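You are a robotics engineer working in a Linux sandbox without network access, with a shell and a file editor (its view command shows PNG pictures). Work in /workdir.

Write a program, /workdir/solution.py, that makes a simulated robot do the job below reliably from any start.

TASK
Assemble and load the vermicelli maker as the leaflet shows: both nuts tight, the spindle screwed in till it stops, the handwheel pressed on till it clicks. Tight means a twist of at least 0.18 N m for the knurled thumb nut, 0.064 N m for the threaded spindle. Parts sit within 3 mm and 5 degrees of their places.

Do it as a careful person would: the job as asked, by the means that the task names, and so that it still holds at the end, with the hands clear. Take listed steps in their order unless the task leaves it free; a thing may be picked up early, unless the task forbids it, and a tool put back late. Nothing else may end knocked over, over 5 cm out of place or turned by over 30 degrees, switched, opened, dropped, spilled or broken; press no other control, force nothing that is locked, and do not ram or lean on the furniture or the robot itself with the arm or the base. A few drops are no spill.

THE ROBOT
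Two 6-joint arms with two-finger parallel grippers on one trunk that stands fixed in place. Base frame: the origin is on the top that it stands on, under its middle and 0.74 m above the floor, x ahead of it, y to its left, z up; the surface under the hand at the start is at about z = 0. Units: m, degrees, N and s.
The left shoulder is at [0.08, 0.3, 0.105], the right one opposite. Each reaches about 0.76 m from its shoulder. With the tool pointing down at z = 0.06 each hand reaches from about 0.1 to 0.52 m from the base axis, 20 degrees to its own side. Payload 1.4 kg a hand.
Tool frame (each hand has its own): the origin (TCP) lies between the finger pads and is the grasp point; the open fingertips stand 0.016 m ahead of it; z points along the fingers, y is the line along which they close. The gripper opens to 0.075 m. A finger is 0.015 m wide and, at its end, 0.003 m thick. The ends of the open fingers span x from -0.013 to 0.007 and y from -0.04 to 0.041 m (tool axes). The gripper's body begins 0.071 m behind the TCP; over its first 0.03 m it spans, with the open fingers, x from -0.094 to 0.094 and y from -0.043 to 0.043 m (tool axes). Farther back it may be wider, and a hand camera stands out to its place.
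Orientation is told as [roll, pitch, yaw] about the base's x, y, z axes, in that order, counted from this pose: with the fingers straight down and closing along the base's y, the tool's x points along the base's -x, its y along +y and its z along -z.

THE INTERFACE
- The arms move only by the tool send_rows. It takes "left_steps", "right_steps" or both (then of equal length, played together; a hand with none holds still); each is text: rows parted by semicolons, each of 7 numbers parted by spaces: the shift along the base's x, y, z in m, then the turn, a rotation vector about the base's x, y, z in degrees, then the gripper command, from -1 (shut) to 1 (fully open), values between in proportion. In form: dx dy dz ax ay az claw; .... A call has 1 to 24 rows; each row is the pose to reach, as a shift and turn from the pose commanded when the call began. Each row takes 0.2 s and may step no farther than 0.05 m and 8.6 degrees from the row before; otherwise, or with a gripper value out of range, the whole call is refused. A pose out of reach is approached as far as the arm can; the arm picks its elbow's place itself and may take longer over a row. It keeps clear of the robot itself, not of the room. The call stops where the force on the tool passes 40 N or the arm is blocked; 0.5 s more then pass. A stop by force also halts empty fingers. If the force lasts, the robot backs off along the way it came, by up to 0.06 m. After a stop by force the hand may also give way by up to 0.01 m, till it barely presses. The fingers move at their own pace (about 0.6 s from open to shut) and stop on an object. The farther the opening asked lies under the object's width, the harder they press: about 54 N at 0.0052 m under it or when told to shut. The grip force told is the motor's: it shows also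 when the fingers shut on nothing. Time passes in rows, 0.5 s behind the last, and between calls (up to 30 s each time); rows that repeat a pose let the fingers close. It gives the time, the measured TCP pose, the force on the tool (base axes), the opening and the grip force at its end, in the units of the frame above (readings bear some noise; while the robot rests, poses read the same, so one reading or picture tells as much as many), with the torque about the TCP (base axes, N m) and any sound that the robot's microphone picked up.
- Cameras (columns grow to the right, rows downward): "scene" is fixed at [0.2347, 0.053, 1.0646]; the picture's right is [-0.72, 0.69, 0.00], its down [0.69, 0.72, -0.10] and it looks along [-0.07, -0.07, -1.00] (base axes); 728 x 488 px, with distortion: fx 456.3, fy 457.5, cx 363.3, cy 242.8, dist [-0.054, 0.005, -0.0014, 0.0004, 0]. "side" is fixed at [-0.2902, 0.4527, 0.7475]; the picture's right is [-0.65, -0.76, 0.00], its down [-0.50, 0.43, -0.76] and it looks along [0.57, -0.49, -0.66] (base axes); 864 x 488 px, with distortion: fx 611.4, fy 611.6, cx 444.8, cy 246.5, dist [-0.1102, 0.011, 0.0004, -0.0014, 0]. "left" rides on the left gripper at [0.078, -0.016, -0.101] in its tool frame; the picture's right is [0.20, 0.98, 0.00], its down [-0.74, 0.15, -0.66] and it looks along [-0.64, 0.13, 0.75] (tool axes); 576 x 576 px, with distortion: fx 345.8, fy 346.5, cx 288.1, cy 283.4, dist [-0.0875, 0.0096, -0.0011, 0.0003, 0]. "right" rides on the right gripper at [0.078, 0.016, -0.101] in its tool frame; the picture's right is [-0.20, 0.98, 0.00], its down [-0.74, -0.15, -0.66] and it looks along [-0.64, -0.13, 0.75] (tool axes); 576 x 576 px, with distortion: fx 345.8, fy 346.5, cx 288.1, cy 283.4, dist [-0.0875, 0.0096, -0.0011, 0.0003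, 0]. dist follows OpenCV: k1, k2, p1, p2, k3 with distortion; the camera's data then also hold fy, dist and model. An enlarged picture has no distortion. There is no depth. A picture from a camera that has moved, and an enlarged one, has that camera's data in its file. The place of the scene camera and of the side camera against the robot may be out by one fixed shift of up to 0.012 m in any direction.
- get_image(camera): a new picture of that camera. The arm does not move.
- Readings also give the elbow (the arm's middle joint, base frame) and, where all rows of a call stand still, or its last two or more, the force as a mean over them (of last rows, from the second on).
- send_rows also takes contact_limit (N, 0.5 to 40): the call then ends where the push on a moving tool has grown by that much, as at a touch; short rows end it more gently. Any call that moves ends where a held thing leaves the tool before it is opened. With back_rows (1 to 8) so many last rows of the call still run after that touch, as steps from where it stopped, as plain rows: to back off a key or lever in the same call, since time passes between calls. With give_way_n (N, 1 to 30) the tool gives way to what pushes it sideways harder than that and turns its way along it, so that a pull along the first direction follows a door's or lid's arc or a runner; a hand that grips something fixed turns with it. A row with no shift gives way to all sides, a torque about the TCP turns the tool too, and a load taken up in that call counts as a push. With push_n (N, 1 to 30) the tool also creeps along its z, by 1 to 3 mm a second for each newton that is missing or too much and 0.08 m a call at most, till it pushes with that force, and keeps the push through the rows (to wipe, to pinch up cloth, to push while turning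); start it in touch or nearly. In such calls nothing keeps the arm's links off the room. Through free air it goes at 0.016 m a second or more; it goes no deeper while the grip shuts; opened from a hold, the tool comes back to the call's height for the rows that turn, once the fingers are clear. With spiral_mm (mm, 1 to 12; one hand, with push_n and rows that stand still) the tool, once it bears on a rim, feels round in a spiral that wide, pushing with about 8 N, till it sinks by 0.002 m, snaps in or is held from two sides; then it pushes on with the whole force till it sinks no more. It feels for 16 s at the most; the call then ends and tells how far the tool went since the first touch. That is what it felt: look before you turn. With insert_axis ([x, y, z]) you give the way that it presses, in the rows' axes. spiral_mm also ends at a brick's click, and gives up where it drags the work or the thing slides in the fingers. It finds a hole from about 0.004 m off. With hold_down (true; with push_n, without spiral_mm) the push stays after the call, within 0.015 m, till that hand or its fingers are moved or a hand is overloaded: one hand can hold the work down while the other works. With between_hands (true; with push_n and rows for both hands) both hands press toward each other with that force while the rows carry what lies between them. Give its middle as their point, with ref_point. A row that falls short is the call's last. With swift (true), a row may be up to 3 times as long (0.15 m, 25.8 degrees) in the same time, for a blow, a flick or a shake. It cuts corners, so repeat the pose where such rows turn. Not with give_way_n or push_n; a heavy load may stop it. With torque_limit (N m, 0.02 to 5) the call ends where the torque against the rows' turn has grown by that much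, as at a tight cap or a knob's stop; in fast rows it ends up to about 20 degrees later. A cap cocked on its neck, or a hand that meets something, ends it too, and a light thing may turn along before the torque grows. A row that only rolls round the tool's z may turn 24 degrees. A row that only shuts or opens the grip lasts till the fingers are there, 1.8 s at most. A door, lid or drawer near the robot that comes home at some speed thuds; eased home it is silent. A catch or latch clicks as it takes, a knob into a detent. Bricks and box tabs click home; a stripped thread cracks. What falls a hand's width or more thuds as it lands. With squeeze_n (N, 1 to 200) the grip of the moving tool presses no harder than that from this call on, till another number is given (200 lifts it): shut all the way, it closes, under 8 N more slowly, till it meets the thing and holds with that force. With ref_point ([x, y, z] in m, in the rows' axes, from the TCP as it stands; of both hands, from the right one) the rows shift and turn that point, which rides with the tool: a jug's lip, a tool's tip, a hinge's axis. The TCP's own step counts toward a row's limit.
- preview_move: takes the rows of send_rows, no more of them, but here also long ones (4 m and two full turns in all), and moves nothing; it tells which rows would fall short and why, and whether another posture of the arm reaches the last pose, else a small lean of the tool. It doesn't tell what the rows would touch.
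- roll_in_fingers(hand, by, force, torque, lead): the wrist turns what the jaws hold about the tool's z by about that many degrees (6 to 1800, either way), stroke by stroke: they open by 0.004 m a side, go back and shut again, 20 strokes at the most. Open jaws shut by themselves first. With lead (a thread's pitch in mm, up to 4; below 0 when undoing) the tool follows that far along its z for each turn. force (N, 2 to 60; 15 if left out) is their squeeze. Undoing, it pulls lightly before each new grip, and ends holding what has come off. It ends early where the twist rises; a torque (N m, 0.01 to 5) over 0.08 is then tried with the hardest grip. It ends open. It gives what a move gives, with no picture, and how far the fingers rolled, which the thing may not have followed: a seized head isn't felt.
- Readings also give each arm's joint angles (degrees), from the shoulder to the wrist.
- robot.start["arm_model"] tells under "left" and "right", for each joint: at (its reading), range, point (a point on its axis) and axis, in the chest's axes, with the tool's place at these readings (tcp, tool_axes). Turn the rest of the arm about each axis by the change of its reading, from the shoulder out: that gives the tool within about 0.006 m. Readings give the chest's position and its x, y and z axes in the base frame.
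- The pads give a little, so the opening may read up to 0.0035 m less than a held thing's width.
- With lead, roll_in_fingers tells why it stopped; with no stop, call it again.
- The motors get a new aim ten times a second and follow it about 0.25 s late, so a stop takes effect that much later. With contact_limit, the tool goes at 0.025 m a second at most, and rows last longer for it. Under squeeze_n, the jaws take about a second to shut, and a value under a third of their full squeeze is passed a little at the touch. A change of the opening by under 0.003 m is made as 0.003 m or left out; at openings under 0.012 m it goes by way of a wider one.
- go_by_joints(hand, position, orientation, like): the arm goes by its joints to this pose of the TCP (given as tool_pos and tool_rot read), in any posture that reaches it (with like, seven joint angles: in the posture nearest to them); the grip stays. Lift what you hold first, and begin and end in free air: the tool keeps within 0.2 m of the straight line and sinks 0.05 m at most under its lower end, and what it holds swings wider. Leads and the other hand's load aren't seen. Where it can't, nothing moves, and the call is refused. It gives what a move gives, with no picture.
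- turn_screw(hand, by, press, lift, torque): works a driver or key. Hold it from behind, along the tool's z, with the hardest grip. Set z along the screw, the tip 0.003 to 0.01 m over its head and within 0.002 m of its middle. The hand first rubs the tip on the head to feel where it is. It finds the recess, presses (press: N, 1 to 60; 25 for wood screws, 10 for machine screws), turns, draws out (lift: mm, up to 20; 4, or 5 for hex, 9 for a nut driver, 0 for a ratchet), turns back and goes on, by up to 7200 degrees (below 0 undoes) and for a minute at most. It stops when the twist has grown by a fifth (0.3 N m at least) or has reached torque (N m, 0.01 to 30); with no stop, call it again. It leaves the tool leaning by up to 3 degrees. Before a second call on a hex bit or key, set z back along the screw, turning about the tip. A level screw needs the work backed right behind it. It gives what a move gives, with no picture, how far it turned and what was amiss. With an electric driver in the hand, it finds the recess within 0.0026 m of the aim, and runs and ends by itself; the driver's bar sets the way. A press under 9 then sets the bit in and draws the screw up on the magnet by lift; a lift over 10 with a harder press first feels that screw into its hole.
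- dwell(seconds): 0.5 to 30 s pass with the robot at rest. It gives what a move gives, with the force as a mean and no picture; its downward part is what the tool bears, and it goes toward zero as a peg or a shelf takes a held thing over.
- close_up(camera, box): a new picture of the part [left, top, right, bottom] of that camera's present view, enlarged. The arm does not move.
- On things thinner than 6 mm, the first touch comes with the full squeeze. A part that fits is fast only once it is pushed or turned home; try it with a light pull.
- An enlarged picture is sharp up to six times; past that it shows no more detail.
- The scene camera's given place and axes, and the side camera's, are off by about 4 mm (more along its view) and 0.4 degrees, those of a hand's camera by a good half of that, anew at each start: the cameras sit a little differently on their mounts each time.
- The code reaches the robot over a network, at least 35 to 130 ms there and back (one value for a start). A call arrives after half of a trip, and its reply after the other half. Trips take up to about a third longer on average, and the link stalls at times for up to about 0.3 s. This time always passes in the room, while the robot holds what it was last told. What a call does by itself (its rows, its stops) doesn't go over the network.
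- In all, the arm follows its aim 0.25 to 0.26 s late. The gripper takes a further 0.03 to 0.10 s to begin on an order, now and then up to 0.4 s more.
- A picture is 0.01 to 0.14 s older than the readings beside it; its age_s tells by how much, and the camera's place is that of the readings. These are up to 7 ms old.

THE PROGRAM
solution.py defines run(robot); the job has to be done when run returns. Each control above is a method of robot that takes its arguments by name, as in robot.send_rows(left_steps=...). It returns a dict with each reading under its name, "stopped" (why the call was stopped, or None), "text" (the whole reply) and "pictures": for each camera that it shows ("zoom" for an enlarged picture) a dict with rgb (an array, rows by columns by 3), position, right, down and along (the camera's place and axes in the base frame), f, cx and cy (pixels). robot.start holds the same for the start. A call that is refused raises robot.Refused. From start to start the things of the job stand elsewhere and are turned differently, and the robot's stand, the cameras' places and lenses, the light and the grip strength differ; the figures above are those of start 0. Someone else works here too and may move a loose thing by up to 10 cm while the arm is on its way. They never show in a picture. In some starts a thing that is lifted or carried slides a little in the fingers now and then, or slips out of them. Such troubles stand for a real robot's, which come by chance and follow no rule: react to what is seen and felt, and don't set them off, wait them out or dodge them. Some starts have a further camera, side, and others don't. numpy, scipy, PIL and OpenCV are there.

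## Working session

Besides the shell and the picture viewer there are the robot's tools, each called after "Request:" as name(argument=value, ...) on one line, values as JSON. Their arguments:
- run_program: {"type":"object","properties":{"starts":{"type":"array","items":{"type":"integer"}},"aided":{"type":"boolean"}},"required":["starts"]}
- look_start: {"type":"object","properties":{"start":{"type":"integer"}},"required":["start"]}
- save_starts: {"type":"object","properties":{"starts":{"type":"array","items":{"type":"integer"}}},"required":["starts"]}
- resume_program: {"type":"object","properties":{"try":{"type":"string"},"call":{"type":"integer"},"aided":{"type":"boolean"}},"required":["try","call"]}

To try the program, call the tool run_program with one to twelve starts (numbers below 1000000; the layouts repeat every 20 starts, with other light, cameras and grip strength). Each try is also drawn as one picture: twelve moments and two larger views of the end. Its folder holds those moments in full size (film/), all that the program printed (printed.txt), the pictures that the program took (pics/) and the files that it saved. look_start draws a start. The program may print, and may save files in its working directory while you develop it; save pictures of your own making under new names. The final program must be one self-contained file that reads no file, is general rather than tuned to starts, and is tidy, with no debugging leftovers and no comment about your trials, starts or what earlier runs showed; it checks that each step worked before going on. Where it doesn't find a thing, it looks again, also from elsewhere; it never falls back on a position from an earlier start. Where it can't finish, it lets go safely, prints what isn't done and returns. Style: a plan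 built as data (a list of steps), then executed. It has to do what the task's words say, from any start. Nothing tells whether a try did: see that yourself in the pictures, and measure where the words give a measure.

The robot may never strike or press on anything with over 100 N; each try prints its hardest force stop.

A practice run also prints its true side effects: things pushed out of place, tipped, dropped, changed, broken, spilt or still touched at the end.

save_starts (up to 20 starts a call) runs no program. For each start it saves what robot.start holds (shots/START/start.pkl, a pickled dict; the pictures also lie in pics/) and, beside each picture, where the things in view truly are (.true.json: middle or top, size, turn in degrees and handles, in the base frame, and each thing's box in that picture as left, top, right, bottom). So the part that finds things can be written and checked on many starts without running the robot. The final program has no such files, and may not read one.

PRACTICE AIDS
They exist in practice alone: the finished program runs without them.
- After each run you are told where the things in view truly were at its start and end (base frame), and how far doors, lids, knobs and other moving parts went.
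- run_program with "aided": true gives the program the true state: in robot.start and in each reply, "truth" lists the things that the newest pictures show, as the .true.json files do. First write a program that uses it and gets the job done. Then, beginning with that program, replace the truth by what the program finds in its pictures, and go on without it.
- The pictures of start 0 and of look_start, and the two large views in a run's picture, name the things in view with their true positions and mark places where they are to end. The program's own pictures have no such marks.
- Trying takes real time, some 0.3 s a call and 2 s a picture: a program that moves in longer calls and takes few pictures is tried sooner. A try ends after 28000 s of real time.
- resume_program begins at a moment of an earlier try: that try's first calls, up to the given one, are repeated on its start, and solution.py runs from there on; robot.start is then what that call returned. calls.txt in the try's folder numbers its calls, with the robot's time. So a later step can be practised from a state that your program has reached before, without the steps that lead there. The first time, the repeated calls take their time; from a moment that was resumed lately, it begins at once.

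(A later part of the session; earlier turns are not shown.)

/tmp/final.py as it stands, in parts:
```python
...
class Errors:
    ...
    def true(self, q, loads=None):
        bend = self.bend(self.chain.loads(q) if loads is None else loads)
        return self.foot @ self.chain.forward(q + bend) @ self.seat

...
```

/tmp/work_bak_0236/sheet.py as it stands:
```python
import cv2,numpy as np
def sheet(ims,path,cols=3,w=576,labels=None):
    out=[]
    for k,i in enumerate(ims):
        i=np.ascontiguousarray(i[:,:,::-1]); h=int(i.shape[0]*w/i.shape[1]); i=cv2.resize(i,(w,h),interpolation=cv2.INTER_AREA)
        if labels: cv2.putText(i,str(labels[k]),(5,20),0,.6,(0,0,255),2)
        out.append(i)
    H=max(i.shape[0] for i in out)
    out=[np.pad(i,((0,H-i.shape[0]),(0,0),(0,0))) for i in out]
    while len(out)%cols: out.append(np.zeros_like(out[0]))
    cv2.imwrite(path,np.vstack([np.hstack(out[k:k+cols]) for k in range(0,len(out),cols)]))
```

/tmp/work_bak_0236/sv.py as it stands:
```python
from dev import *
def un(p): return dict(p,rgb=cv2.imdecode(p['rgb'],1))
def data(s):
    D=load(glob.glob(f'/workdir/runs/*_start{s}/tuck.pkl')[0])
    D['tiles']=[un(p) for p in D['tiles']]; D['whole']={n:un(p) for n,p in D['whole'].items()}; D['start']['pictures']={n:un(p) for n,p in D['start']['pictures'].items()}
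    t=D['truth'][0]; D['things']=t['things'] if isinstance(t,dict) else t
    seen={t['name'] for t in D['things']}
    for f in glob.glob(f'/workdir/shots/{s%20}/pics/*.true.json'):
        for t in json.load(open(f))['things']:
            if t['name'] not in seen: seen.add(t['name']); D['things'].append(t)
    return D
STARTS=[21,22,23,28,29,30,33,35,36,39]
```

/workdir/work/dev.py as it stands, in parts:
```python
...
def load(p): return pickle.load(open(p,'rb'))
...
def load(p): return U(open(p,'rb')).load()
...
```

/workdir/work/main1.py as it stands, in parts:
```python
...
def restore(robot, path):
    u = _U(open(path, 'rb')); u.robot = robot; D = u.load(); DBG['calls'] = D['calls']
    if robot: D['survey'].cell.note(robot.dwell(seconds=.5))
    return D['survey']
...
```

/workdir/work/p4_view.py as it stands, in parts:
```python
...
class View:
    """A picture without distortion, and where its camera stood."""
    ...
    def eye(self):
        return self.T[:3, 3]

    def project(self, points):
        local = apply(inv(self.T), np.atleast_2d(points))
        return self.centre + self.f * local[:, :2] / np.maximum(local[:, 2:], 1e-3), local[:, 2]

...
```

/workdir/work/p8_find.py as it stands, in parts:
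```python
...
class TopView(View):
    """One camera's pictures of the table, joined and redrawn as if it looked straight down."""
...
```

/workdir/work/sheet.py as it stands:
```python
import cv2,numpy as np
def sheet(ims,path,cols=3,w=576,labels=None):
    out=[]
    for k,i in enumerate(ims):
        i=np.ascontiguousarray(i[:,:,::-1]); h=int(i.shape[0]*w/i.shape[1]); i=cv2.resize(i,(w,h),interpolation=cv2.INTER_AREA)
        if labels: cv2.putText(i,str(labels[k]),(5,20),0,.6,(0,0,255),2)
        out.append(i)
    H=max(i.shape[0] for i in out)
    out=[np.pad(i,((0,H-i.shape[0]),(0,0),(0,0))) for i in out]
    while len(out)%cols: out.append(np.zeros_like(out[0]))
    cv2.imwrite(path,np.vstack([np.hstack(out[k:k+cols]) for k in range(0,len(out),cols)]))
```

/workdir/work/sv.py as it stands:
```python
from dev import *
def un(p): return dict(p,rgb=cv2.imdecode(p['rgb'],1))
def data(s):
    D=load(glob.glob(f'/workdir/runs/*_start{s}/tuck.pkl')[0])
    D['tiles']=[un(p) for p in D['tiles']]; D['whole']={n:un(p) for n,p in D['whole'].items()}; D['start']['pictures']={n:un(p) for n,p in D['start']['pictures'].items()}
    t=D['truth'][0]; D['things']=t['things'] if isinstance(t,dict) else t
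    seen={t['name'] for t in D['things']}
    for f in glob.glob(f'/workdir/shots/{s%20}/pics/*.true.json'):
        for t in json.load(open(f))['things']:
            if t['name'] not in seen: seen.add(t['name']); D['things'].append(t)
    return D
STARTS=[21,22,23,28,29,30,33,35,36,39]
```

View /workdir/work/a.png

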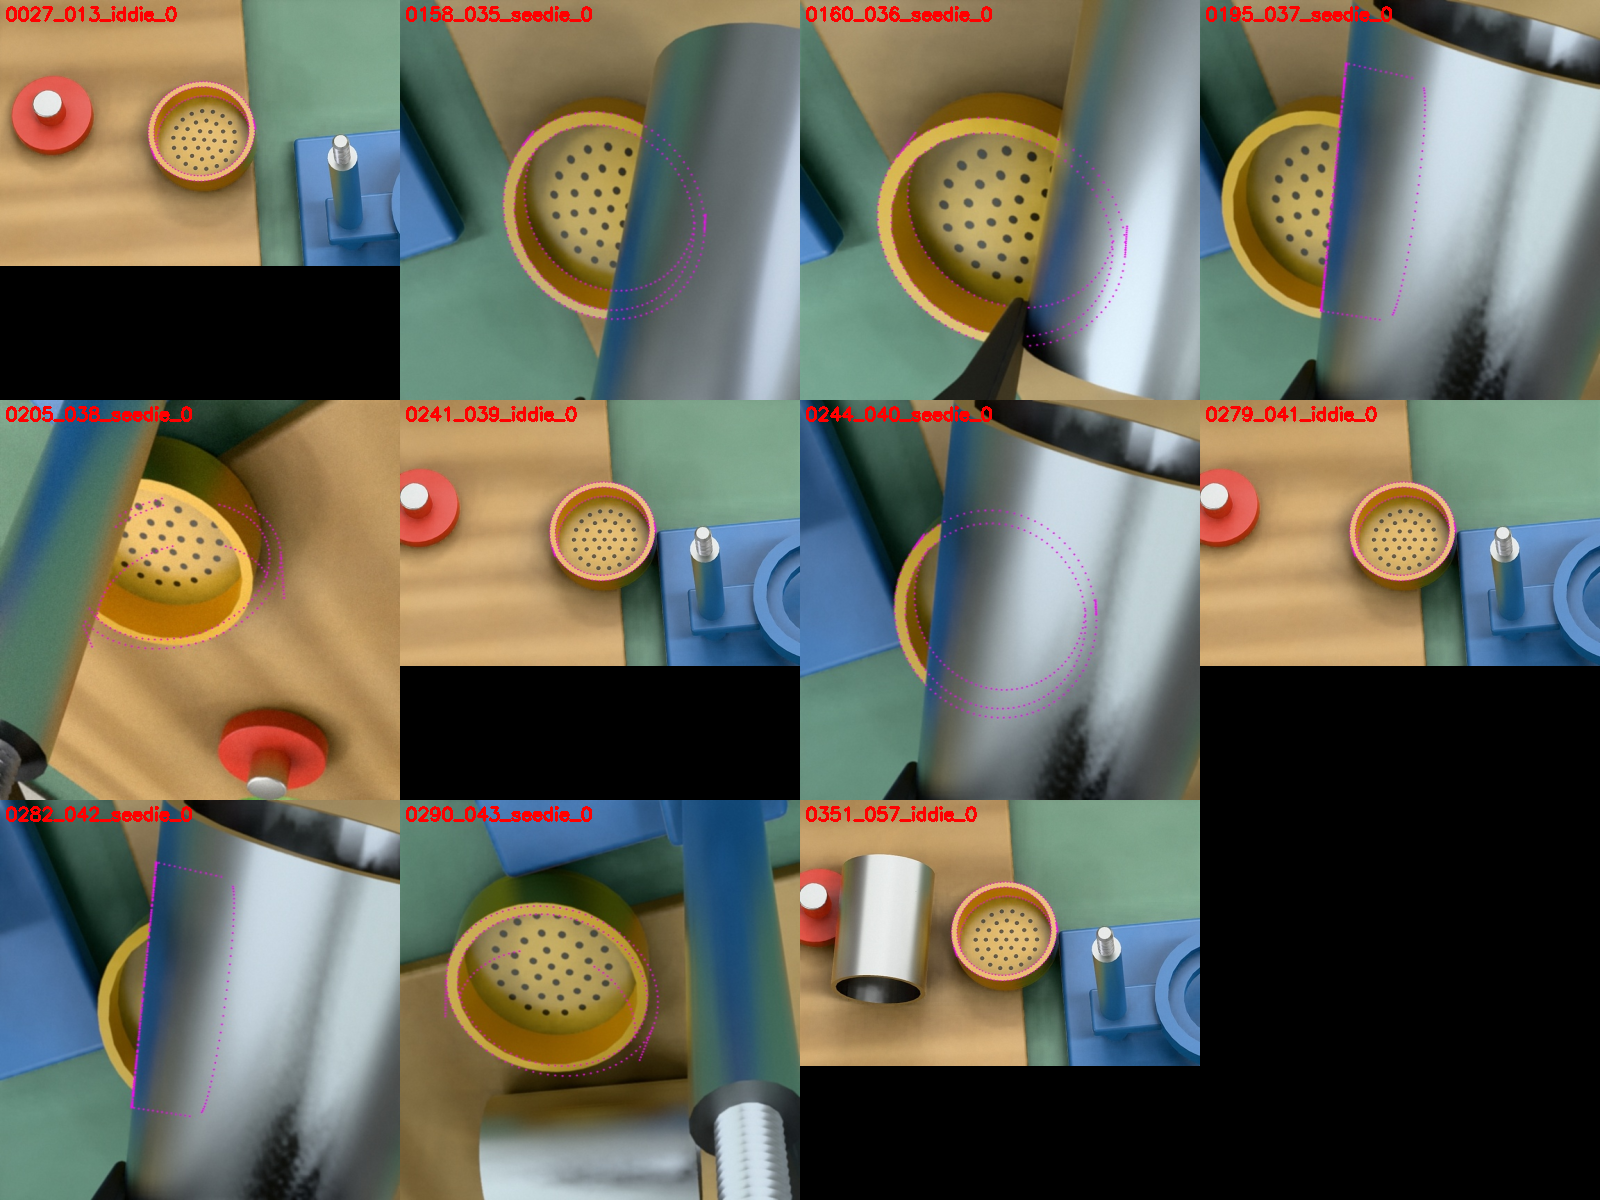

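```bash
cd /workdir/runs; sed -n '/STEP lay barrel/,/STEP lay die/p' 027_start107/log.txt | cut -c1-170 | grep -v review | grep -v " hold "| head -60; cat ../work/m_drop.py; sed -n '136,158p' 027_start107/calls.txt | cut -c1-200
```

```text
[59 111s] STEP lay barrel
[71 118s]   see barrel 0.84 269 [-2.1  1.4 -0.3  0.6  0.5  0.1] z 5.7 tilt 13.3
[71 118s]   worth 17.0 17.1
[73 121s]   see barrel 0.86 314 [ 0.6 -0.   1.8 -0.3 -0.5 -0.1] z 7.5 tilt 13.8
[73 121s]   worth 17.0 17.1
[77 133s]   gap 49.3 58.0 [ 0.3 -0.4  0.9 -0.1 -0.1  0.1]
[79 136s]   load barrel 0.88 276 [ 0.4  0.3  0.9 -0.   0.   0. ] gap 49.3
[79 136s]   sits 0.9 0
[79 136s]   route left 0.02 3 20.0
[80 143s]   robot: heard: thud
[80 143s] DROPPED barrel [338.9 174.9 387.6] tilt 68
lay the barrel: dropped for practice
[80 143s] TROUBLE dropped for practice
[97 151s]   stand 0.81 [-0.  -0.   0.1 -0.   0.   0. ]
[100 168s]   route right 0.02 3 20.0
[102 173s]   wide right 0.8 284 [ 0.3 -0.   0.5  0.  -0.1  0.2]
[103 173s]   near right 0.82 243 [-0.4 -0.1  0.3 -0.   0.  -0.3]
[104 173s]   wide left 0.76 269 [-2.  -0.4 -0.7  0.   0.3 -0.1]
[105 173s]   near left 0.76 285 [ 0.3  0.1  0.3 -0.  -0.1 -0. ]
[105 173s]   part 0.22 [0.27, 0.16] 602 [ 2.2 -2.   0.1  0.  -0.  -0. ] at [  2.2  -2.  -13.9] tilt 0.0 7
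[105 173s]   part 0.3 [0.45, 0.15] 611 [-3.8  0.3  4.   0.4  6.8 -0. ] at [ -3.8   0.3 -10. ] tilt 6.8 16
[105 173s]   part 0.3 [0.47, 0.13] 460 [ 10.1 -49.5  35.6 -75.4  65.3  75.2] at [ 10.1 -49.5  35.6] tilt 90.1 62
[123 192s]   option barrel 0.22 229 [363.9 194.8  43.2] 3 0.6
[124 192s]   option barrel 0.35 272 [309.9 131.7  34.8] 86 1.0
[125 192s]   option barrel 0.2 194 [410.5 259.9  42.2] 0 0.9
[126 192s]   option barrel 0.76 254 [300.4 129.3  33.1] 90 -4.0
[127 192s]   option barrel 0.66 197 [255.2  39.   68.5] 92 38.2
[128 192s]   option barrel 0.64 236 [310.4  41.5  85.1] 88 50.3
[131 229s]   see barrel 0.82 170 [-2.1 -0.8 -0.2 -0.2  0.2 -0.1] z 32.9 tilt 90.4
[131 229s]   worth 13.8 13.3
[133 232s]   see barrel 0.73 213 [ 0.6  0.  -0.6  0.2 -0.2 -0.1] z 32.3 tilt 90.1
[133 232s]   worth 13.8 13.0
[137 244s]   gap 49.3 58.4 [-1.3  0.3 -0.3  0.1  0.3  0.1]
[139 246s]   load barrel 0.86 312 [-1.1  0.2 -0.6  0.  -0.1 -0. ] gap 49.3
[139 246s]   sits -1.3 0
[139 246s] RECOVERED barrel
[139 246s]   route left 0.02 4 20.0
[145 272s]   set down [ 0.7  1.   2.9  0.2 -0.1  0.1] 15
[147 275s] STEP lay die
def drop_test(robot):
    """Practice only: let go of each part on the way, then recover it until it is held ready to be put in."""
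    cell = Cell(robot); survey = Survey(cell); survey.begin()
    rng = np.random.default_rng(int(1e6 * abs(robot.start['left_tool_pos'][2] + robot.start['right_tool_pos'][0] + robot.start['right_tool_pos'][2])))
    for n, k in enumerate(rng.permutation([0, 1, 2, 3, 4, 5, 9, 11]).tolist()):
        if DBG['clock'] > 1900: break
        step = PLAN[k]; w = Worker(survey, step); w.ATTEMPTS = 4; state = dict(dropped=False)
        log('STEP', step.action, step.part); save(cell, survey, f'before_{n}')
        def act():
            w.fetch()
            arm = w.arm
            if step.part in cell.mounted: log('  MOUNTED'); return
            if state['dropped']:
                log('RECOVERED', step.part); w.set_down(); return
            state['dropped'] = True
            w.hover = inv(cell.stand) @ w.planner.placing(arm, w.grip, arm.held)[1]
            cell.tuck(cell.other(arm)); w.over_stand = True
            rows = arm.route(arm.reach(cell.stand @ w.hover), cell.obstacles(arm)); m = max(int(len(rows) * rng.uniform(.1, .6)), 1)
            rows = arm.paced([arm.aim] + rows[:m + 3], 1.08); m = max(len(rows) - 3, 0)
            arm.follow(rows, [0.0] * m + [w.grip.opening(0.005)] * (len(rows) - m))
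            log('DROPPED', step.part, mm((arm.T @ arm.held)[:3, 3]), 'tilt', round(tilt(arm.T @ arm.held))); arm.load = None
            raise Trouble('dropped for practice')
        setattr(w, step.action, act)
        try: w.carry_out()
        except Trouble as t:
            log('FAILED', step.part, t); finish(cell, w)
run = quiet(drop_test)
136 242.9 s send_rows
137 244.1 s send_rows
138 246.2 s send_rows
139 246.3 s close_up
140 253.0 s send_rows
141 254.7 s send_rows
142 259.1 s send_rows
143 263.3 s send_rows
144 267.5 s send_rows
145 272.1 s send_rows
146 273.2 s send_rows
147 274.8 s send_rows
148 274.9 s close_up
149 275.1 s close_up
150 275.3 s close_up
151 275.5 s close_up
152 275.7 s close_up
153 275.9 s close_up
154 276.1 s close_up
155 281.2 s send_rows
156 287.0 s send_rows
157 288.1 s send_rows
158 288.2 s close_up
```

```bash
cd /workdir/work; ls ../runs/027_start107/pics | sed -n '1,400p' | grep -v json | tr '\n' ' ' | cut -c1-1500; echo; ls ../runs/027_start107/film; sed -n '/STEP lay barrel/,/STEP lay die/p' ../runs/027_start107/log.txt | grep " hold " | tail -12
```

```text
000_left.png 000_right.png 000_scene.png 000_side.png 006_scene.png 007_zoom.png 008_zoom.png 009_zoom.png 010_zoom.png 011_zoom.png 012_zoom.png 013_zoom.png 014_zoom.png 015_zoom.png 016_zoom.png 018_zoom.png 019_zoom.png 020_zoom.png 022_zoom.png 023_zoom.png 024_zoom.png 025_zoom.png 026_zoom.png 027_zoom.png 029_zoom.png 030_zoom.png 031_zoom.png 032_zoom.png 034_zoom.png 037_left.png 039_left.png 042_zoom.png 044_zoom.png 047_zoom.png 049_zoom.png 052_zoom.png 056_right.png 059_right.png 061_zoom.png 063_zoom.png 066_zoom.png 069_zoom.png 071_zoom.png 074_zoom.png 075_zoom.png 076_zoom.png 077_zoom.png 078_zoom.png 079_zoom.png 080_zoom.png 081_zoom.png 082_zoom.png 086_zoom.png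 088_zoom.png 096_zoom.png 107_scene.png 108_zoom.png 109_zoom.png 110_zoom.png 111_zoom.png 112_zoom.png 113_zoom.png 114_zoom.png 115_zoom.png 116_zoom.png 123_zoom.png 124_zoom.png 125_zoom.png 126_zoom.png 127_zoom.png 128_zoom.png 130_zoom.png 131_zoom.png 132_zoom.png 136_scene.png 137_zoom.png 138_zoom.png 139_zoom.png 140_zoom.png 141_zoom.png 142_zoom.png 143_zoom.png 144_zoom.png 145_zoom.png 146_zoom.png 147_zoom.png 148_zoom.png 149_zoom.png 151_zoom.png 152_zoom.png 156_zoom.png 158_zoom.png 165_zoom.png 176_zoom.png 177_zoom.png 178_zoom.png 179_zoom.png 180_zoom.png 181_zoom.png 182_zoom.png 187_zoom.png 189_zoom.png 207_scene.png 208_zoom.png 209_zoom.png 210_zoom.png 211_zoom.png 212_zoom.png 213_zoom.png 214_zoom.png 215_zoom.png 216_zoom.png 217_zoom.png 218_zoom.png 219_zoom.p

00_0s.png
01_67s.png
02_133s.png
03_192s.png
04_323s.png
05_419s.png
06_584s.png
07_709s.png
08_839s.png
09_988s.png
10_1206s.png
11_1398s.png
[128 192s]   hold left 0.052 70 6.8 16.3
[128 192s]   hold left 0.052 70 6.3 16.8
[128 192s]   hold left 0.052 80 7.8 17.8
[128 192s]   hold left 0.052 90 9.1 6.2
[128 192s]   hold left 0.038 70 11.7 16.3
[128 192s]   hold left 0.038 60 13.6 9.0
[128 192s]   hold left 0.038 70 13.8 14.9
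[128 192s]   hold left 0.038 80 14.2 12.2
[128 192s]   hold left 0.038 70 12.9 16.3
[128 192s]   hold left 0.038 60 7.3 16.4
[128 192s]   hold left 0.038 70 5.1 14.9
[128 192s]   hold left 0.038 80 7.2 12.2
```

```bash
cd /workdir/work; python3 -c "
from dev import *
fs=['../runs/027_start107/pics/%s_zoom.png'%n for n in (165,176,177,178,179,180,181,182)]+['../runs/027_start107/film/04_323s.png']
sheet([cv2.imread(f)[:,:,::-1] for f in fs],'a.png',3,500,[f.split('/')[-1][:-4] for f in fs])
"
```

```text
(no output)
```

View /workdir/work/a.png

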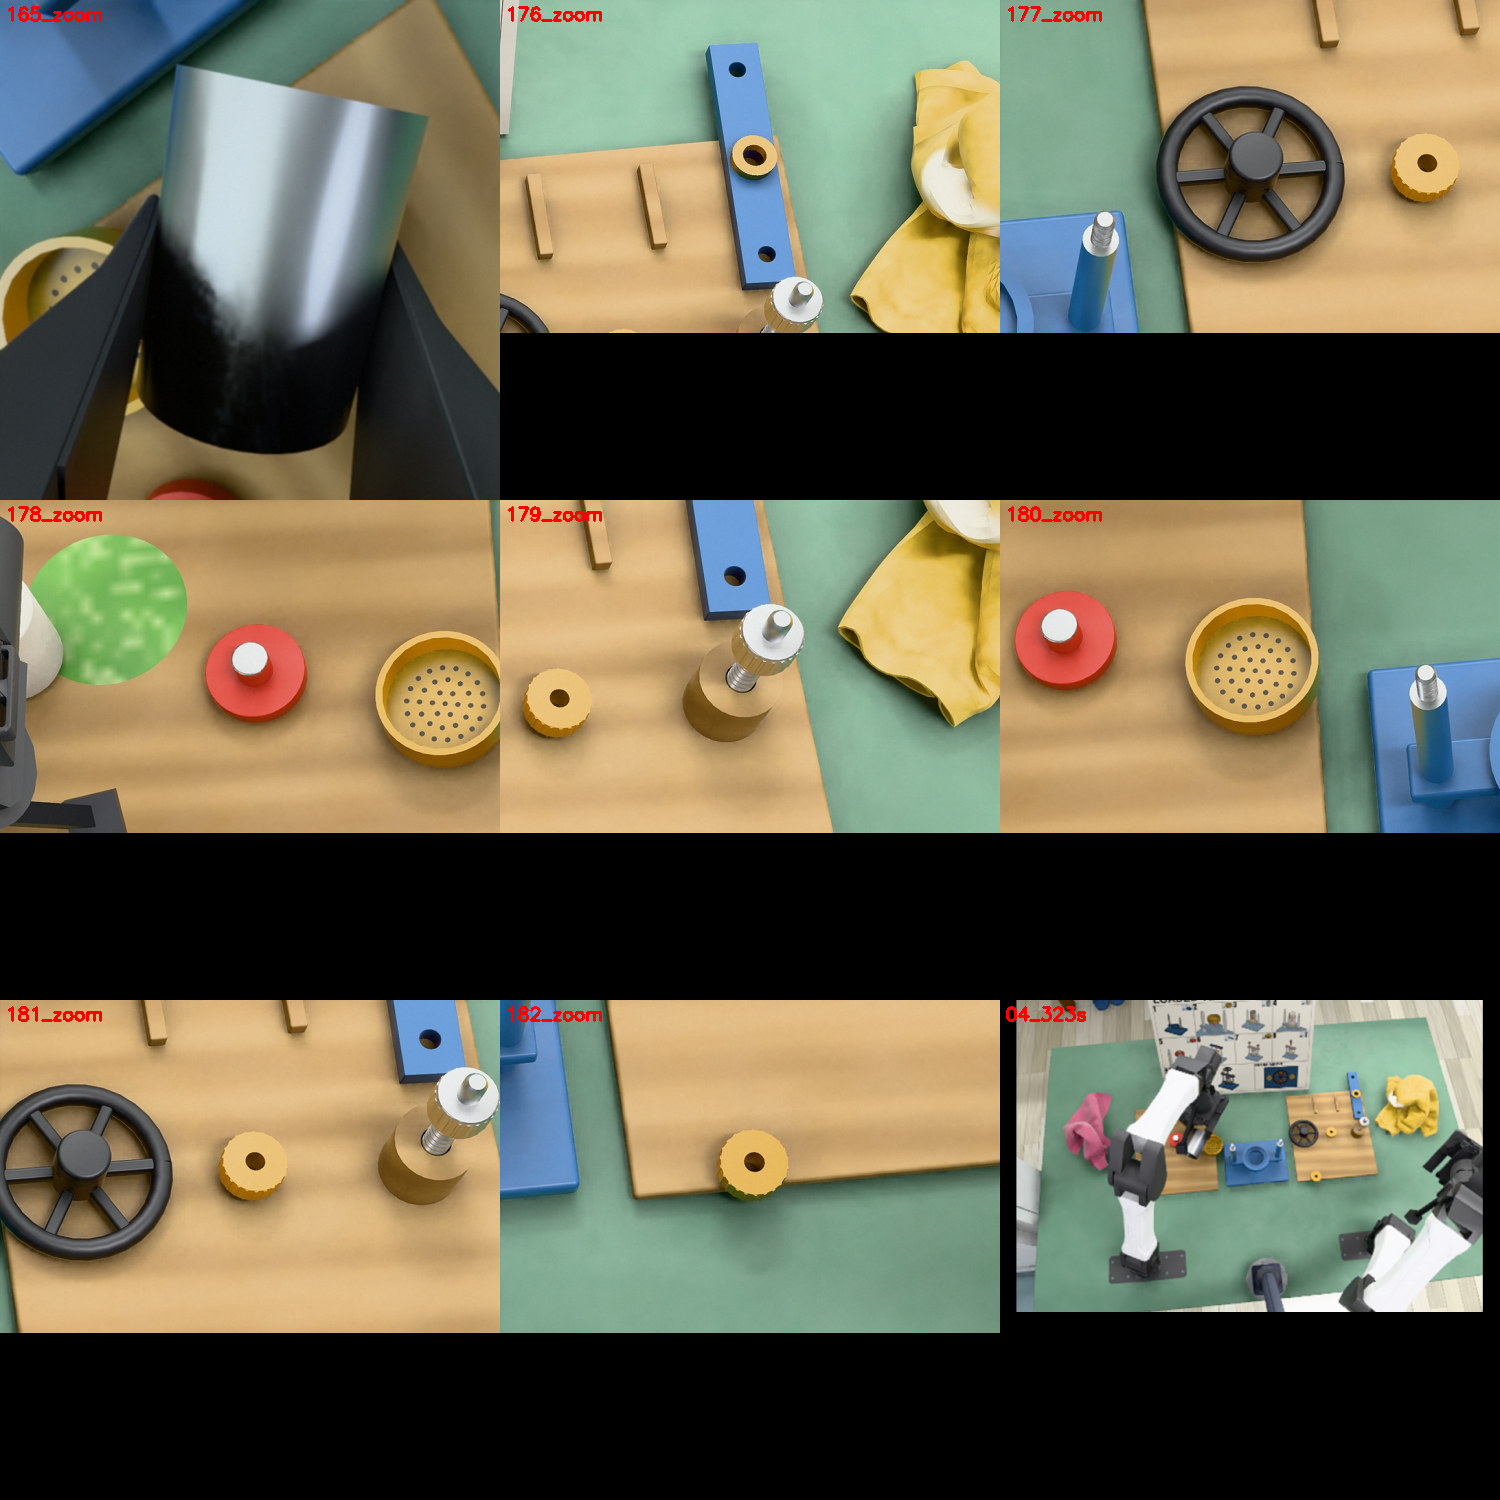

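```bash
cd /workdir/runs; for d in 02[2-7]_*; do n=$(grep -cE "left the tool|slipped out" $d/log.txt); p=$(grep -c "  gap " $d/log.txt); echo -n "$d:$n/$p  "; done; echo; grep -h -B3 -A0 "TROUBLE.*left the tool" 02[0-7]_*/log.txt | cut -c1-160 | head -70; cat 027_start119/printed.txt | tail -5
```

```text
022_start6:0/1  023_start21:0/0  023_start22:0/0  023_start23:0/0  023_start28:0/0  023_start29:0/0  023_start30:0/0  023_start33:0/0  023_start35:0/0  023_start36:0/0  023_start39:0/0  024_start40:0/9  024_start41:0/0  024_start42:0/9  024_start46:0/0  024_start50:0/0  025_start61:0/3  025_start62:0/9  025_start63:3/10  025_start64:15/7  025_start65:0/9  025_start67:0/10  025_start69:0/11  025_start70:0/18  025_start75:0/3  025_start76:0/10  026_start80:0/9  026_start81:0/3  026_start84:0/9  026_start86:0/10  026_start88:0/9  026_start91:0/9  026_start92:3/10  026_start93:0/9  026_start94:0/9  026_start95:0/9  026_start97:0/9  026_start98:0/9  027_start102:0/15  027_start103:3/7  027_start107:0/17  027_start109:6/12  027_start113:3/17  027_start119:6/21  
[132 219s]   load barrel 0.94 277 [ 1.8  0.4  1.1 -0.1  0.4  0. ] gap 49.0
[135 229s]   robot: stopped in row 4 (left hand): the held thing left the tool; the commanded pose is now the measured one
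lay the barrel: the left arm was stopped: stopped in row 4 (left hand): the held thing left the tool; the commanded pose is now the measured one
[135 229s] TROUBLE the left arm was stopped: stopped in row 4 (left hand): the held thing left the tool; the commanded pose is now the measured one
--
[463 900s]   part 0.6 262 [ 1.7  0.6 -1.1  0.3 -0.3  0. ] at [-4.   0.3 -5.5] tilt 0.7
[464 906s]   robot: stopped in row 15 (right hand): the held thing left the tool; the commanded pose is now the measured one
screw the right nut: the right arm was stopped: stopped in row 15 (right hand): the held thing left the tool; the commanded pose is now the measured one
[464 906s] TROUBLE the right arm was stopped: stopped in row 15 (right hand): the held thing left the tool; the commanded pose is now the measured one
--
[487 937s]   part 0.57 285 [ 3.6  0.8 -2.7 -1.1 -1.2 -0. ] at [-0.4  1.  -8.3] tilt 2.3
[489 948s]   robot: stopped in row 14 (right hand): the held thing left the tool; the commanded pose is now the measured one
screw the right nut: the right arm was stopped: stopped in row 14 (right hand): the held thing left the tool; the commanded pose is now the measured one
[489 948s] TROUBLE the right arm was stopped: stopped in row 14 (right hand): the held thing left the tool; the commanded pose is now the measured one
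--
[512 978s]   part 0.54 308 [-3.2 -0.8  2.5  1.   1.4  0. ] at [-3.6  0.2 -5.8] tilt 0.6
[514 988s]   robot: stopped in row 13 (right hand): the held thing left the tool; the commanded pose is now the measured one
screw the right nut: the right arm was stopped: stopped in row 13 (right hand): the held thing left the tool; the commanded pose is now the measured one
[514 988s] TROUBLE the right arm was stopped: stopped in row 13 (right hand): the held thing left the tool; the commanded pose is now the measured one
--
[548 1064s]     stroke 151.5 27.2 [0.15, -0.07, 0.14]
[549 1070s]   robot: stopped in row 19 (right hand): the held thing left the tool; the commanded pose is now the measured one
screw the right nut: the right arm was stopped: stopped in row 19 (right hand): the held thing left the tool; the commanded pose is now the measured one
[549 1070s] TROUBLE the right arm was stopped: stopped in row 19 (right hand): the held thing left the tool; the commanded pose is now the measured one
--
[572 1101s]   part 0.59 281 [ 3.7  1.4 -2.6  0.5 -1.   0. ] at [-0.3  1.7 -8.5] tilt 1.4
[574 1111s]   robot: stopped in row 13 (right hand): the held thing left the tool; the commanded pose is now the measured one
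screw the right nut: the right arm was stopped: stopped in row 13 (right hand): the held thing left the tool; the commanded pose is now the measured one
[574 1111s] TROUBLE the right arm was stopped: stopped in row 13 (right hand): the held thing left the tool; the commanded pose is now the measured one
--
[595 1488s]   route right 0.02 4 20.0
[596 1492s]   robot: stopped in row 7 (right hand): the held thing left the tool; the commanded pose is now the measured one
press the handwheel: the right arm was stopped: stopped in row 7 (right hand): the held thing left the tool; the commanded pose is now the measured one
[596 1492s] TROUBLE the right arm was stopped: stopped in row 7 (right hand): the held thing left the tool; the commanded pose is now the measured one
--
[801 1725s]   sits 2.2 0
[802 1728s]   robot: stopped in row 7 (right hand): the held thing left the tool; the commanded pose is now the measured one
lay the crossbar: the right arm was stopped: stopped in row 7 (right hand): the held thing left the tool; the commanded pose is now the measured one
[802 1728s] TROUBLE the right arm was stopped: stopped in row 7 (right hand): the held thing left the tool; the commanded pose is now the measured one
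--
[139 246s]   route right 0.02 4 20.0
[140 250s]   robot: heard: thud | stopped in row 9 (right hand): the held thing left the tool; the commanded pose is now the measured one
lay the crossbar: the right arm was stopped: stopped in row 9 (right hand): the held thing left the tool; the commanded pose is now the measured one
[140 250s] TROUBLE the right arm was stopped: stopped in row 9 (right hand): the held thing left the tool; the commanded pose is now the measured one
--
[737 1538s]   gap 24.8 54.1 [ 1.5  0.4  2.8  0.2 -0.5 -0.1]
[738 1541s]   robot: stopped in row 8 (right hand): the held thing left the tool; the commanded pose is now the measured one
lay the spindle: the right arm was stopped: stopped in row 8 (right hand): the held thing left the tool; the commanded pose is now the measured one
[738 1541s] TROUBLE the right arm was stopped: stopped in row 8 (right hand): the held thing left the tool; the commanded pose is now the measured one
--
[208 328s]   gap 14.0 56.2 [-0.1  0.   2.  -0.1 -0.  -0.2]
[209 330s]   robot: stopped in row 8 (left hand): the held thing left the tool; the commanded pose is now the measured one
lay the piston: the left arm was stopped: stopped in row 8 (left hand): the held thing left the tool; the commanded pose is now the measured one
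[209 330s] TROUBLE the left arm was stopped: stopped in row 8 (left hand): the held thing left the tool; the commanded pose is now the measured one
--
[713 1291s]   sits 0.8 1
[714 1294s]   robot: stopped in row 4 (right hand): the held thing left the tool; the commanded pose is now the measured one
lay the spindle: the right arm was stopped: stopped in row 4 (right hand): the held thing left the tool; the commanded pose is now the measured one
[714 1294s] TROUBLE the right arm was stopped: stopped in row 4 (right hand): the held thing left the tool; the commanded pose is now the measured one
--
[763 1372s]   gap 25.0 57.0 [ 0.6  0.1  0.5 -0.  -0.  -0. ]
[764 1374s]   robot: stopped in row 8 (right hand): the held thing left the tool; the commanded pose is now the measured one
lay the spindle: the right arm was stopped: stopped in row 8 (right hand): the held thing left the tool; the commanded pose is now the measured one
[764 1374s] TROUBLE the right arm was stopped: stopped in row 8 (right hand): the held thing left the tool; the commanded pose is now the measured one
```

```bash
cd /workdir/work; ls; cat main1.py; cat mock.py | head -120
```

```text
a.png
all.txt
b.png
build.sh
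c.png
cal.pkl
d.png
dbg.py
dev.py
e.png
e1.py
ed.py
final.sh
kin.py
m0.png
m12.png
m16.png
m4.png
m8.png
m_a.py
m_all.py
m_b.py
m_c.py
m_d.py
m_drop.py
m_nut.py
m_sp.py
m_sv.py
main1.py
mock.py
mont.py
old_p8_stub.txt
old_p9.txt
p0_head.txt
p1_geom.py
p2_shape.py
p3_parts.py
p4_view.py
p5_chain.py
p6_arm.py
p7_cell.py
p8_find.py
p9_job.py
probe2.py
probe_lib.py
sheet.py
sv.py
t_arms.py
t_cal.py
t_clear.py
t_col.py
t_d2.py
t_det.py
t_dough.py
t_err.py
t_f.py
t_g3.py
t_g4.py
t_grip.py
t_grip2.py
t_leaf.py
t_load.py
t_nut.py
t_parts.py
t_plan.py
t_route.py
t_sc.py
t_seat.py
t_see.py
t_self.py
t_self2.py
t_self3.py
t_self4.py
t_self5.py
t_self6.py
t_self7.py
t_slack.py
t_stand.py
t_stud.py
t_top.py
t_tuck.py
t_x.py
z1.png
z2.png
import types
class _P(pickle.Pickler):
    def persistent_id(s, o): return 'robot' if isinstance(o, Counting) else None
def save(cell, survey, name):
    sys.modules.setdefault(Cell.__module__, types.ModuleType(Cell.__module__)).__dict__.update({k: v for k, v in globals().items() if isinstance(v, type)})
    try:
        for e in [cell.scene] + [a.eye for a in cell.arms]: e.first.blurs = {}
        for a in cell.arms: a.reading = {k: v for k, v in a.reading.items() if k != 'pictures'}
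        with open(name + '.pkl', 'wb') as f: _P(f).dump(dict(survey=survey, calls=DBG['calls']))
    except Exception as e: log('save failed', e)
class _U(pickle.Unpickler):
    def find_class(s, m, n): return globals()[n] if n in globals() and (m.startswith('<run') or m == '__main__') else super().find_class(m, n)
    def persistent_load(s, p): return s.robot
def restore(robot, path):
    u = _U(open(path, 'rb')); u.robot = robot; D = u.load(); DBG['calls'] = D['calls']
    if robot: D['survey'].cell.note(robot.dwell(seconds=.5))
    return D['survey']
def quiet(f):
    def run(robot):
        sys.stdout=open('log.txt','w')
        try: f(Counting(robot))
        except Exception:
            import traceback; traceback.print_exc(file=sys.stdout); print(traceback.format_exc()[-300:],file=sys.__stdout__)
        finally: print({k: round(v) for k, v in DBG.items() if k[:2] in ('n ', 'wa')}, 'cpu', round(time.process_time())); sys.stdout.flush(); sys.stdout=sys.__stdout__
    return run
"""Kinematic stand-in for smoke tests: python3 mock.py START"""
from t_plan import *
import dev
def main(start):
    os.makedirs('/tmp/mock',exist_ok=True); os.chdir('/tmp/mock')
    st=load(f'/workdir/shots/{start}/start.pkl'); W=world(start)
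    class R:
        class Refused(Exception): pass
        def __init__(s):
            s.start=st; s.r={k:v for k,v in st.items() if k!='pictures'}; s.t=0
            s.T={h:pose(st[h+'_tool_pos'],Rotation.from_euler('xyz',st[h+'_tool_rot'],degrees=True).as_matrix()@TOOL_DOWN) for h in('left','right')}
            s.ch={h:Chain(st,h) for h in s.T}
        def send_rows(s,**k):
            text=''
            for h in s.T:
                if h+'_steps' not in k: continue
                rows=np.array([r.split() for r in k[h+'_steps'].split(';')],float); assert len(rows)<=24 and abs(rows[:,6]).max()<=1.00001
                T0=P=s.T[h]; n=3 if k.get('swift') else 1
                for r in rows:
                    T=turned(shifted(T0,r[:3]),r[3:6]); d=difference(T,P); P=T; s.t+=.2
                    assert np.linalg.norm(d[:3])<=.05*n and np.linalg.norm(d[3:])<=8.6*n,d
                s.T[h]=T; w=sys._getframe(); width=0; names=[]; arm=None
                while w:
                    o=w.f_locals.get('self'); names.append(w.f_code.co_name)
                    if type(o).__name__=='Worker' and o.grip: width=o.grip.width
                    w=w.f_back
                if names[3]=='press' or 'press' in names[:4]: text='heard: click' if 'linspace' and s.t%3<1 else ''
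                if 'press' not in names[:4]:
                    s.r[h+'_tool_pos']=list(T[:3,3]); s.r[h+'_tool_rot']=list(Rotation.from_matrix(T[:3,:3]@TOOL_DOWN).as_euler('xyz',degrees=True))
                    q=s.ch[h].solve(T)[0]; s.r[h+'_joint angles']=[q[0],q[1],0,*q[2:]]
                s.r[h+'_finger_gap']=max((rows[-1,6]+1)/2*.075,width); s.r[h+'_moment']=[0,0,.4*(rows[-1,6]==-1)]
            s.t+=.5; return dict(s.r,text=text,stopped=None,clock=s.t)
        def get_image(s,camera): return dict(pictures={camera:dict(st['pictures'][camera],dist=None)})
        def close_up(s,camera,box): return dict(pictures={'zoom':dict(st['pictures'][camera],dist=None)})
    dev.fit=lambda shape,guess,*a,**k: Fit(guess,.9,100)
    dev.Arm.pressing=lambda s,path,force: list(path)
    def furn(s,*a): s.cell.stand,s.cell.fixed=W.stand,W.fixed
    def study(s,*a):
        if not s.cell.loose: s.cell.loose=W.loose
    dev.Survey.find_furnishings=furn; dev.Survey.study=study; dev.save=lambda *a:None
    dev.log=lambda *a: print(*a) if os.environ.get('V') or 'STEP' in a[0] or 'TROU' in a[0] else None
    r=R(); t=time.time(); dev.run(r); print('sim time',round(r.t),'cpu',round(time.time()-t))
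main(int(sys.argv[1]))
```

```bash
cd /workdir/work; cat t_det.py | head -70; cat ../runs/027_start103/pics/107_scene.json 2>/dev/null | head -30; ls ../runs/027_start103/pics | grep -E "scene|left|right" | grep png | tr '\n' ' '
```

```text
from sv import *
import time,os
NAME={'rack':'spindle board','board':'barrel board','spindle':'threaded spindle','barrel':'press barrel'}
ims=[]; LOG=[]; DBG['verbose']=os.environ.get('V')
def log(*a): LOG.append(' '.join(map(str,a)))
import dev; dev.log=log
for s in map(int,sys.argv[1:]) if sys.argv[1:] else STARTS:
    D=data(s); t0=time.time(); tiles=[View(p) for p in D['tiles']]; views=[View(D['whole']['scene'])]+tiles; LOG.clear()
    cell=Cell(type('R',(),{'start':D['start']})()); cell.note(D['reading'])
    def zoom(P):
        c=P.mean(axis=0); v=max(tiles,key=lambda v:np.min(np.r_[v.project(c)[0][0],v.size-v.project(c)[0][0]])); return v
    cell.scene.zoom=zoom
    S=Survey(cell); S.find_furnishings(TopView(views),cell.scene)
    for v in views: v.T=cell.scene.T
    v=TopView(views); S.study(v,cell.scene); out=[]
    tr=lambda kind:[t for t in D['things'] if t['name'].endswith(NAME.get(kind,kind))]
    off=cell.stand[:3,3]-tr('stand')[0]['centre']; off[2]=0
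    for p in [*cell.fixed.values(),*cell.loose.values()]:
        if p.kind not in SHAPES: continue
        m=p.middle-off; t=min(tr(p.kind),key=lambda t:np.linalg.norm(m-t['centre'])); e=np.linalg.norm(m-t['centre'])
        if e>.005 or abs(tilt(p.T)-t['tilt'])>5 or 0<p.score<.7: out.append(f"{p.kind} {p.score:.2f} e{np.rint(mm(m-t['centre'])).astype(int).tolist()} t{tilt(p.T):.0f}/{t['tilt']}")
    print(s,round(time.time()-t0),'s',len(cell.fixed),'missing',S.missing(),'n',len(LOG),' | '.join(out))
    if len(sys.argv)>1: print('\n'.join(LOG))
    ims.append(draw(v,[(t.shape,t.T) for t in [*cell.fixed.values(),*cell.loose.values()] if t.kind in SHAPES]))
sheet(ims[:6],'a.png',2,1000)
000_left.png 000_right.png 000_scene.png 006_scene.png 033_left.png 035_left.png 052_right.png 055_right.png 103_scene.png 127_scene.png 145_right.png 156_right.png 167_right.png 177_right.png 189_left.png 198_right.png 210_left.png 222_right.png 234_left.png 246_right.png 255_left.png 267_right.png 279_left.png 288_right.png 309_scene.png 326_scene.png 343_right.png 354_right.png 364_right.png 375_right.png 387_left.png 395_right.png 406_left.png 417_right.png 429_left.png 441_right.png 452_left.png 464_right.png 476_left.png 486_right.png 504_scene.png 521_scene.png 538_right.png 548_right.png 559_right.png 568_right.png 580_left.png 588_right.png 599_left.png 611_right.png 622_left.png 634_right.png 644_left.png 656_right.png 667_left.png 677_right.png 710_scene.png 726_scene.png 765_scene.png 790_scene.png 863_scene.png 885_scene.png 953_scene.png 977_scene.png 
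```

```bash
cd /workdir/work; cat ../runs/027_start103/pics/127_scene.json | tr -d ' \n' | cut -c1-700; echo; cat ../runs/027_start103/pics/128_zoom.json | tr -d ' \n' | cut -c1-600; echo; ls ../runs/027_start103/pics | sed -n '235,290p' | tr '\n' ' '; grep -n "STEP" ../runs/027_*/log.txt | grep -E "spindle"; for s in 102 109 113 119 107; do ls ../runs/027_start$s/pics | grep -E "scene" | grep png | tr '\n' ' '; echo; done
```

```text
{"position":[0.1242,0.0859,1.006],"right":[-0.7703,-0.6377,0.0],"down":[-0.6207,0.7497,-0.2293],"along":[0.1462,-0.1766,-0.9734],"f":529.9,"cx":363.3,"cy":242.8,"fy":531.3,"dist":[-0.054,0.005,-0.0014,0.0004,0],"model":"radial","age_s":0.07}

{"position":[0.1242,0.0859,1.006],"right":[-0.7703,-0.6377,0.0],"down":[-0.6207,0.7497,-0.2293],"along":[0.1462,-0.1766,-0.9734],"f":1380.0,"cx":981.8,"cy":653.2,"age_s":0.064}

198_right.json 198_right.png 199_zoom.json 199_zoom.png 200_zoom.json 200_zoom.png 201_zoom.json 201_zoom.png 202_zoom.json 202_zoom.png 203_zoom.json 203_zoom.png 205_zoom.json 205_zoom.png 206_zoom.json 206_zoom.png 210_left.json 210_left.png 211_zoom.json 211_zoom.png 212_zoom.json 212_zoom.png 213_zoom.json 213_zoom.png 214_zoom.json 214_zoom.png 215_zoom.json 215_zoom.png 217_zoom.json 217_zoom.png 218_zoom.json 218_zoom.png 222_right.json 222_right.png 223_zoom.json 223_zoom.png 224_zoom.json 224_zoom.png 225_zoom.json 225_zoom.png 226_zoom.json 226_zoom.png 227_zoom.json 227_zoom.png 229_zoom.json 229_zoom.png 230_zoom.json 230_zoom.png 234_left.json 234_left.png 235_zoom.json 235_zoom.png 236_zoom.json 236_zoom.png 237_zoom.json 237_zoom.png ../runs/027_start102/log.txt:455:[728 1360s] STEP lay spindle
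../runs/027_start103/log.txt:18:[55 103s] STEP lay spindle
../runs/027_start107/log.txt:332:[524 850s] STEP lay spindle
../runs/027_start109/log.txt:224:[362 655s] STEP lay spindle
../runs/027_start113/log.txt:253:[419 667s] STEP lay spindle
../runs/027_start119/log.txt:441:[697 1262s] STEP lay spindle
000_scene.png 006_scene.png 105_scene.png 134_scene.png 191_scene.png 219_scene.png 281_scene.png 303_scene.png 358_scene.png 379_scene.png 397_scene.png 409_scene.png 429_scene.png 441_scene.png 492_scene.png 513_scene.png 572_scene.png 594_scene.png 662_scene.png 673_scene.png 731_scene.png 751_scene.png 800_scene.png 819_scene.png 842_scene.png 851_scene.png 
000_scene.png 006_scene.png 113_scene.png 142_scene.png 174_scene.png 191_scene.png 257_scene.png 282_scene.png 346_scene.png 373_scene.png 426_scene.png 448_scene.png 622_scene.png 636_scene.png 799_scene.png 813_scene.png 
000_scene.png 006_scene.png 104_scene.png 130_scene.png 191_scene.png 218_scene.png 248_scene.png 265_scene.png 330_scene.png 353_scene.png 409_scene.png 433_scene.png 486_scene.png 507_scene.png 568_scene.png 590_scene.png 614_scene.png 627_scene.png 687_scene.png 700_scene.png 877_scene.png 899_scene.png 962_scene.png 982_scene.png 
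000_scene.png 006_scene.png 105_scene.png 134_scene.png 204_scene.png 228_scene.png 294_scene.png 317_scene.png 404_scene.png 425_scene.png 470_scene.png 485_scene.png 538_scene.png 553_scene.png 618_scene.png 638_scene.png 697_scene.png 719_scene.png 772_scene.png 792_scene.png 822_scene.png 835_scene.png 890_scene.png 910_scene.png 
000_scene.png 006_scene.png 107_scene.png 136_scene.png 207_scene.png 247_scene.png 264_scene.png 286_scene.png 303_scene.png 355_scene.png 376_scene.png 410_scene.png 446_scene.png 514_scene.png 538_scene.png 597_scene.png 618_scene.png 674_scene.png 696_scene.png 750_scene.png 770_scene.png 825_scene.png 846_scene.png 
```

```bash
cd /workdir/work; cat > t_drop.py <<'E'
from dev import *
import os
def pic(path):
    d=json.load(open(path[:-4]+'.json')); d['rgb']=cv2.imread(path)[:,:,::-1].copy(); return d
def scene(run,n,k):
    """survey state before step k of the run, and the views that begin with picture n"""
    S=restore(None,f'../runs/{run}/before_{k}.pkl'); cell=S.cell; P=f'../runs/{run}/pics/'
    views=[View(pic(P+f'{n:03d}_scene.png'),cell.scene.T)]; f=None
    for m in range(n+1,n+12):
        if not os.path.exists(P+f'{m:03d}_zoom.png'): break
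        p=pic(P+f'{m:03d}_zoom.png'); f=f or p['f']
        if abs(p['f']/f-1)>.03: break
        views.append(View(p,cell.scene.T))
    for arm in cell.arms:
        arm.q=np.array([-25.0 if arm.side == "left" else -45.0, -50, 110, 70, 90, 0]); arm.T=arm.errors.true(arm.q); arm.eye.T=arm.T@arm.mount
    cell.scene.zoom=lambda P: max(views[1:],key=lambda v:np.min(np.r_[v.project(P.mean(axis=0))[0][0],v.size-v.project(P.mean(axis=0))[0][0]]))
    return S,views
CASES=[('027_start103',127,0),('027_start102',819,7),('027_start109',448,3),('027_start113',507,4),('027_start107',618,4),('027_start119',792,6),('027_start119',835,6)]
if __name__=='__main__':
    ims=[]
    for c in CASES:
        S,views=scene(*c); top=TopView(views); print(c,len(views))
        im=top.rgb.copy(); m=(top.hsv[...,1]<.2)&(top.hsv[...,2]>.4)&top.covered; im2=im.copy(); im2[m]=(255,0,0)
        ims+=[im[150:500,560:960],im2[150:500,560:960]]
    sheet(ims,'a.png',4,450)
E
python3 t_drop.py
```

```text
('027_start103', 127, 0) 2
('027_start102', 819, 7) 2
('027_start109', 448, 3) 2
('027_start113', 507, 4) 2
('027_start107', 618, 4) 2
('027_start119', 792, 6) 2
('027_start119', 835, 6) 2
```

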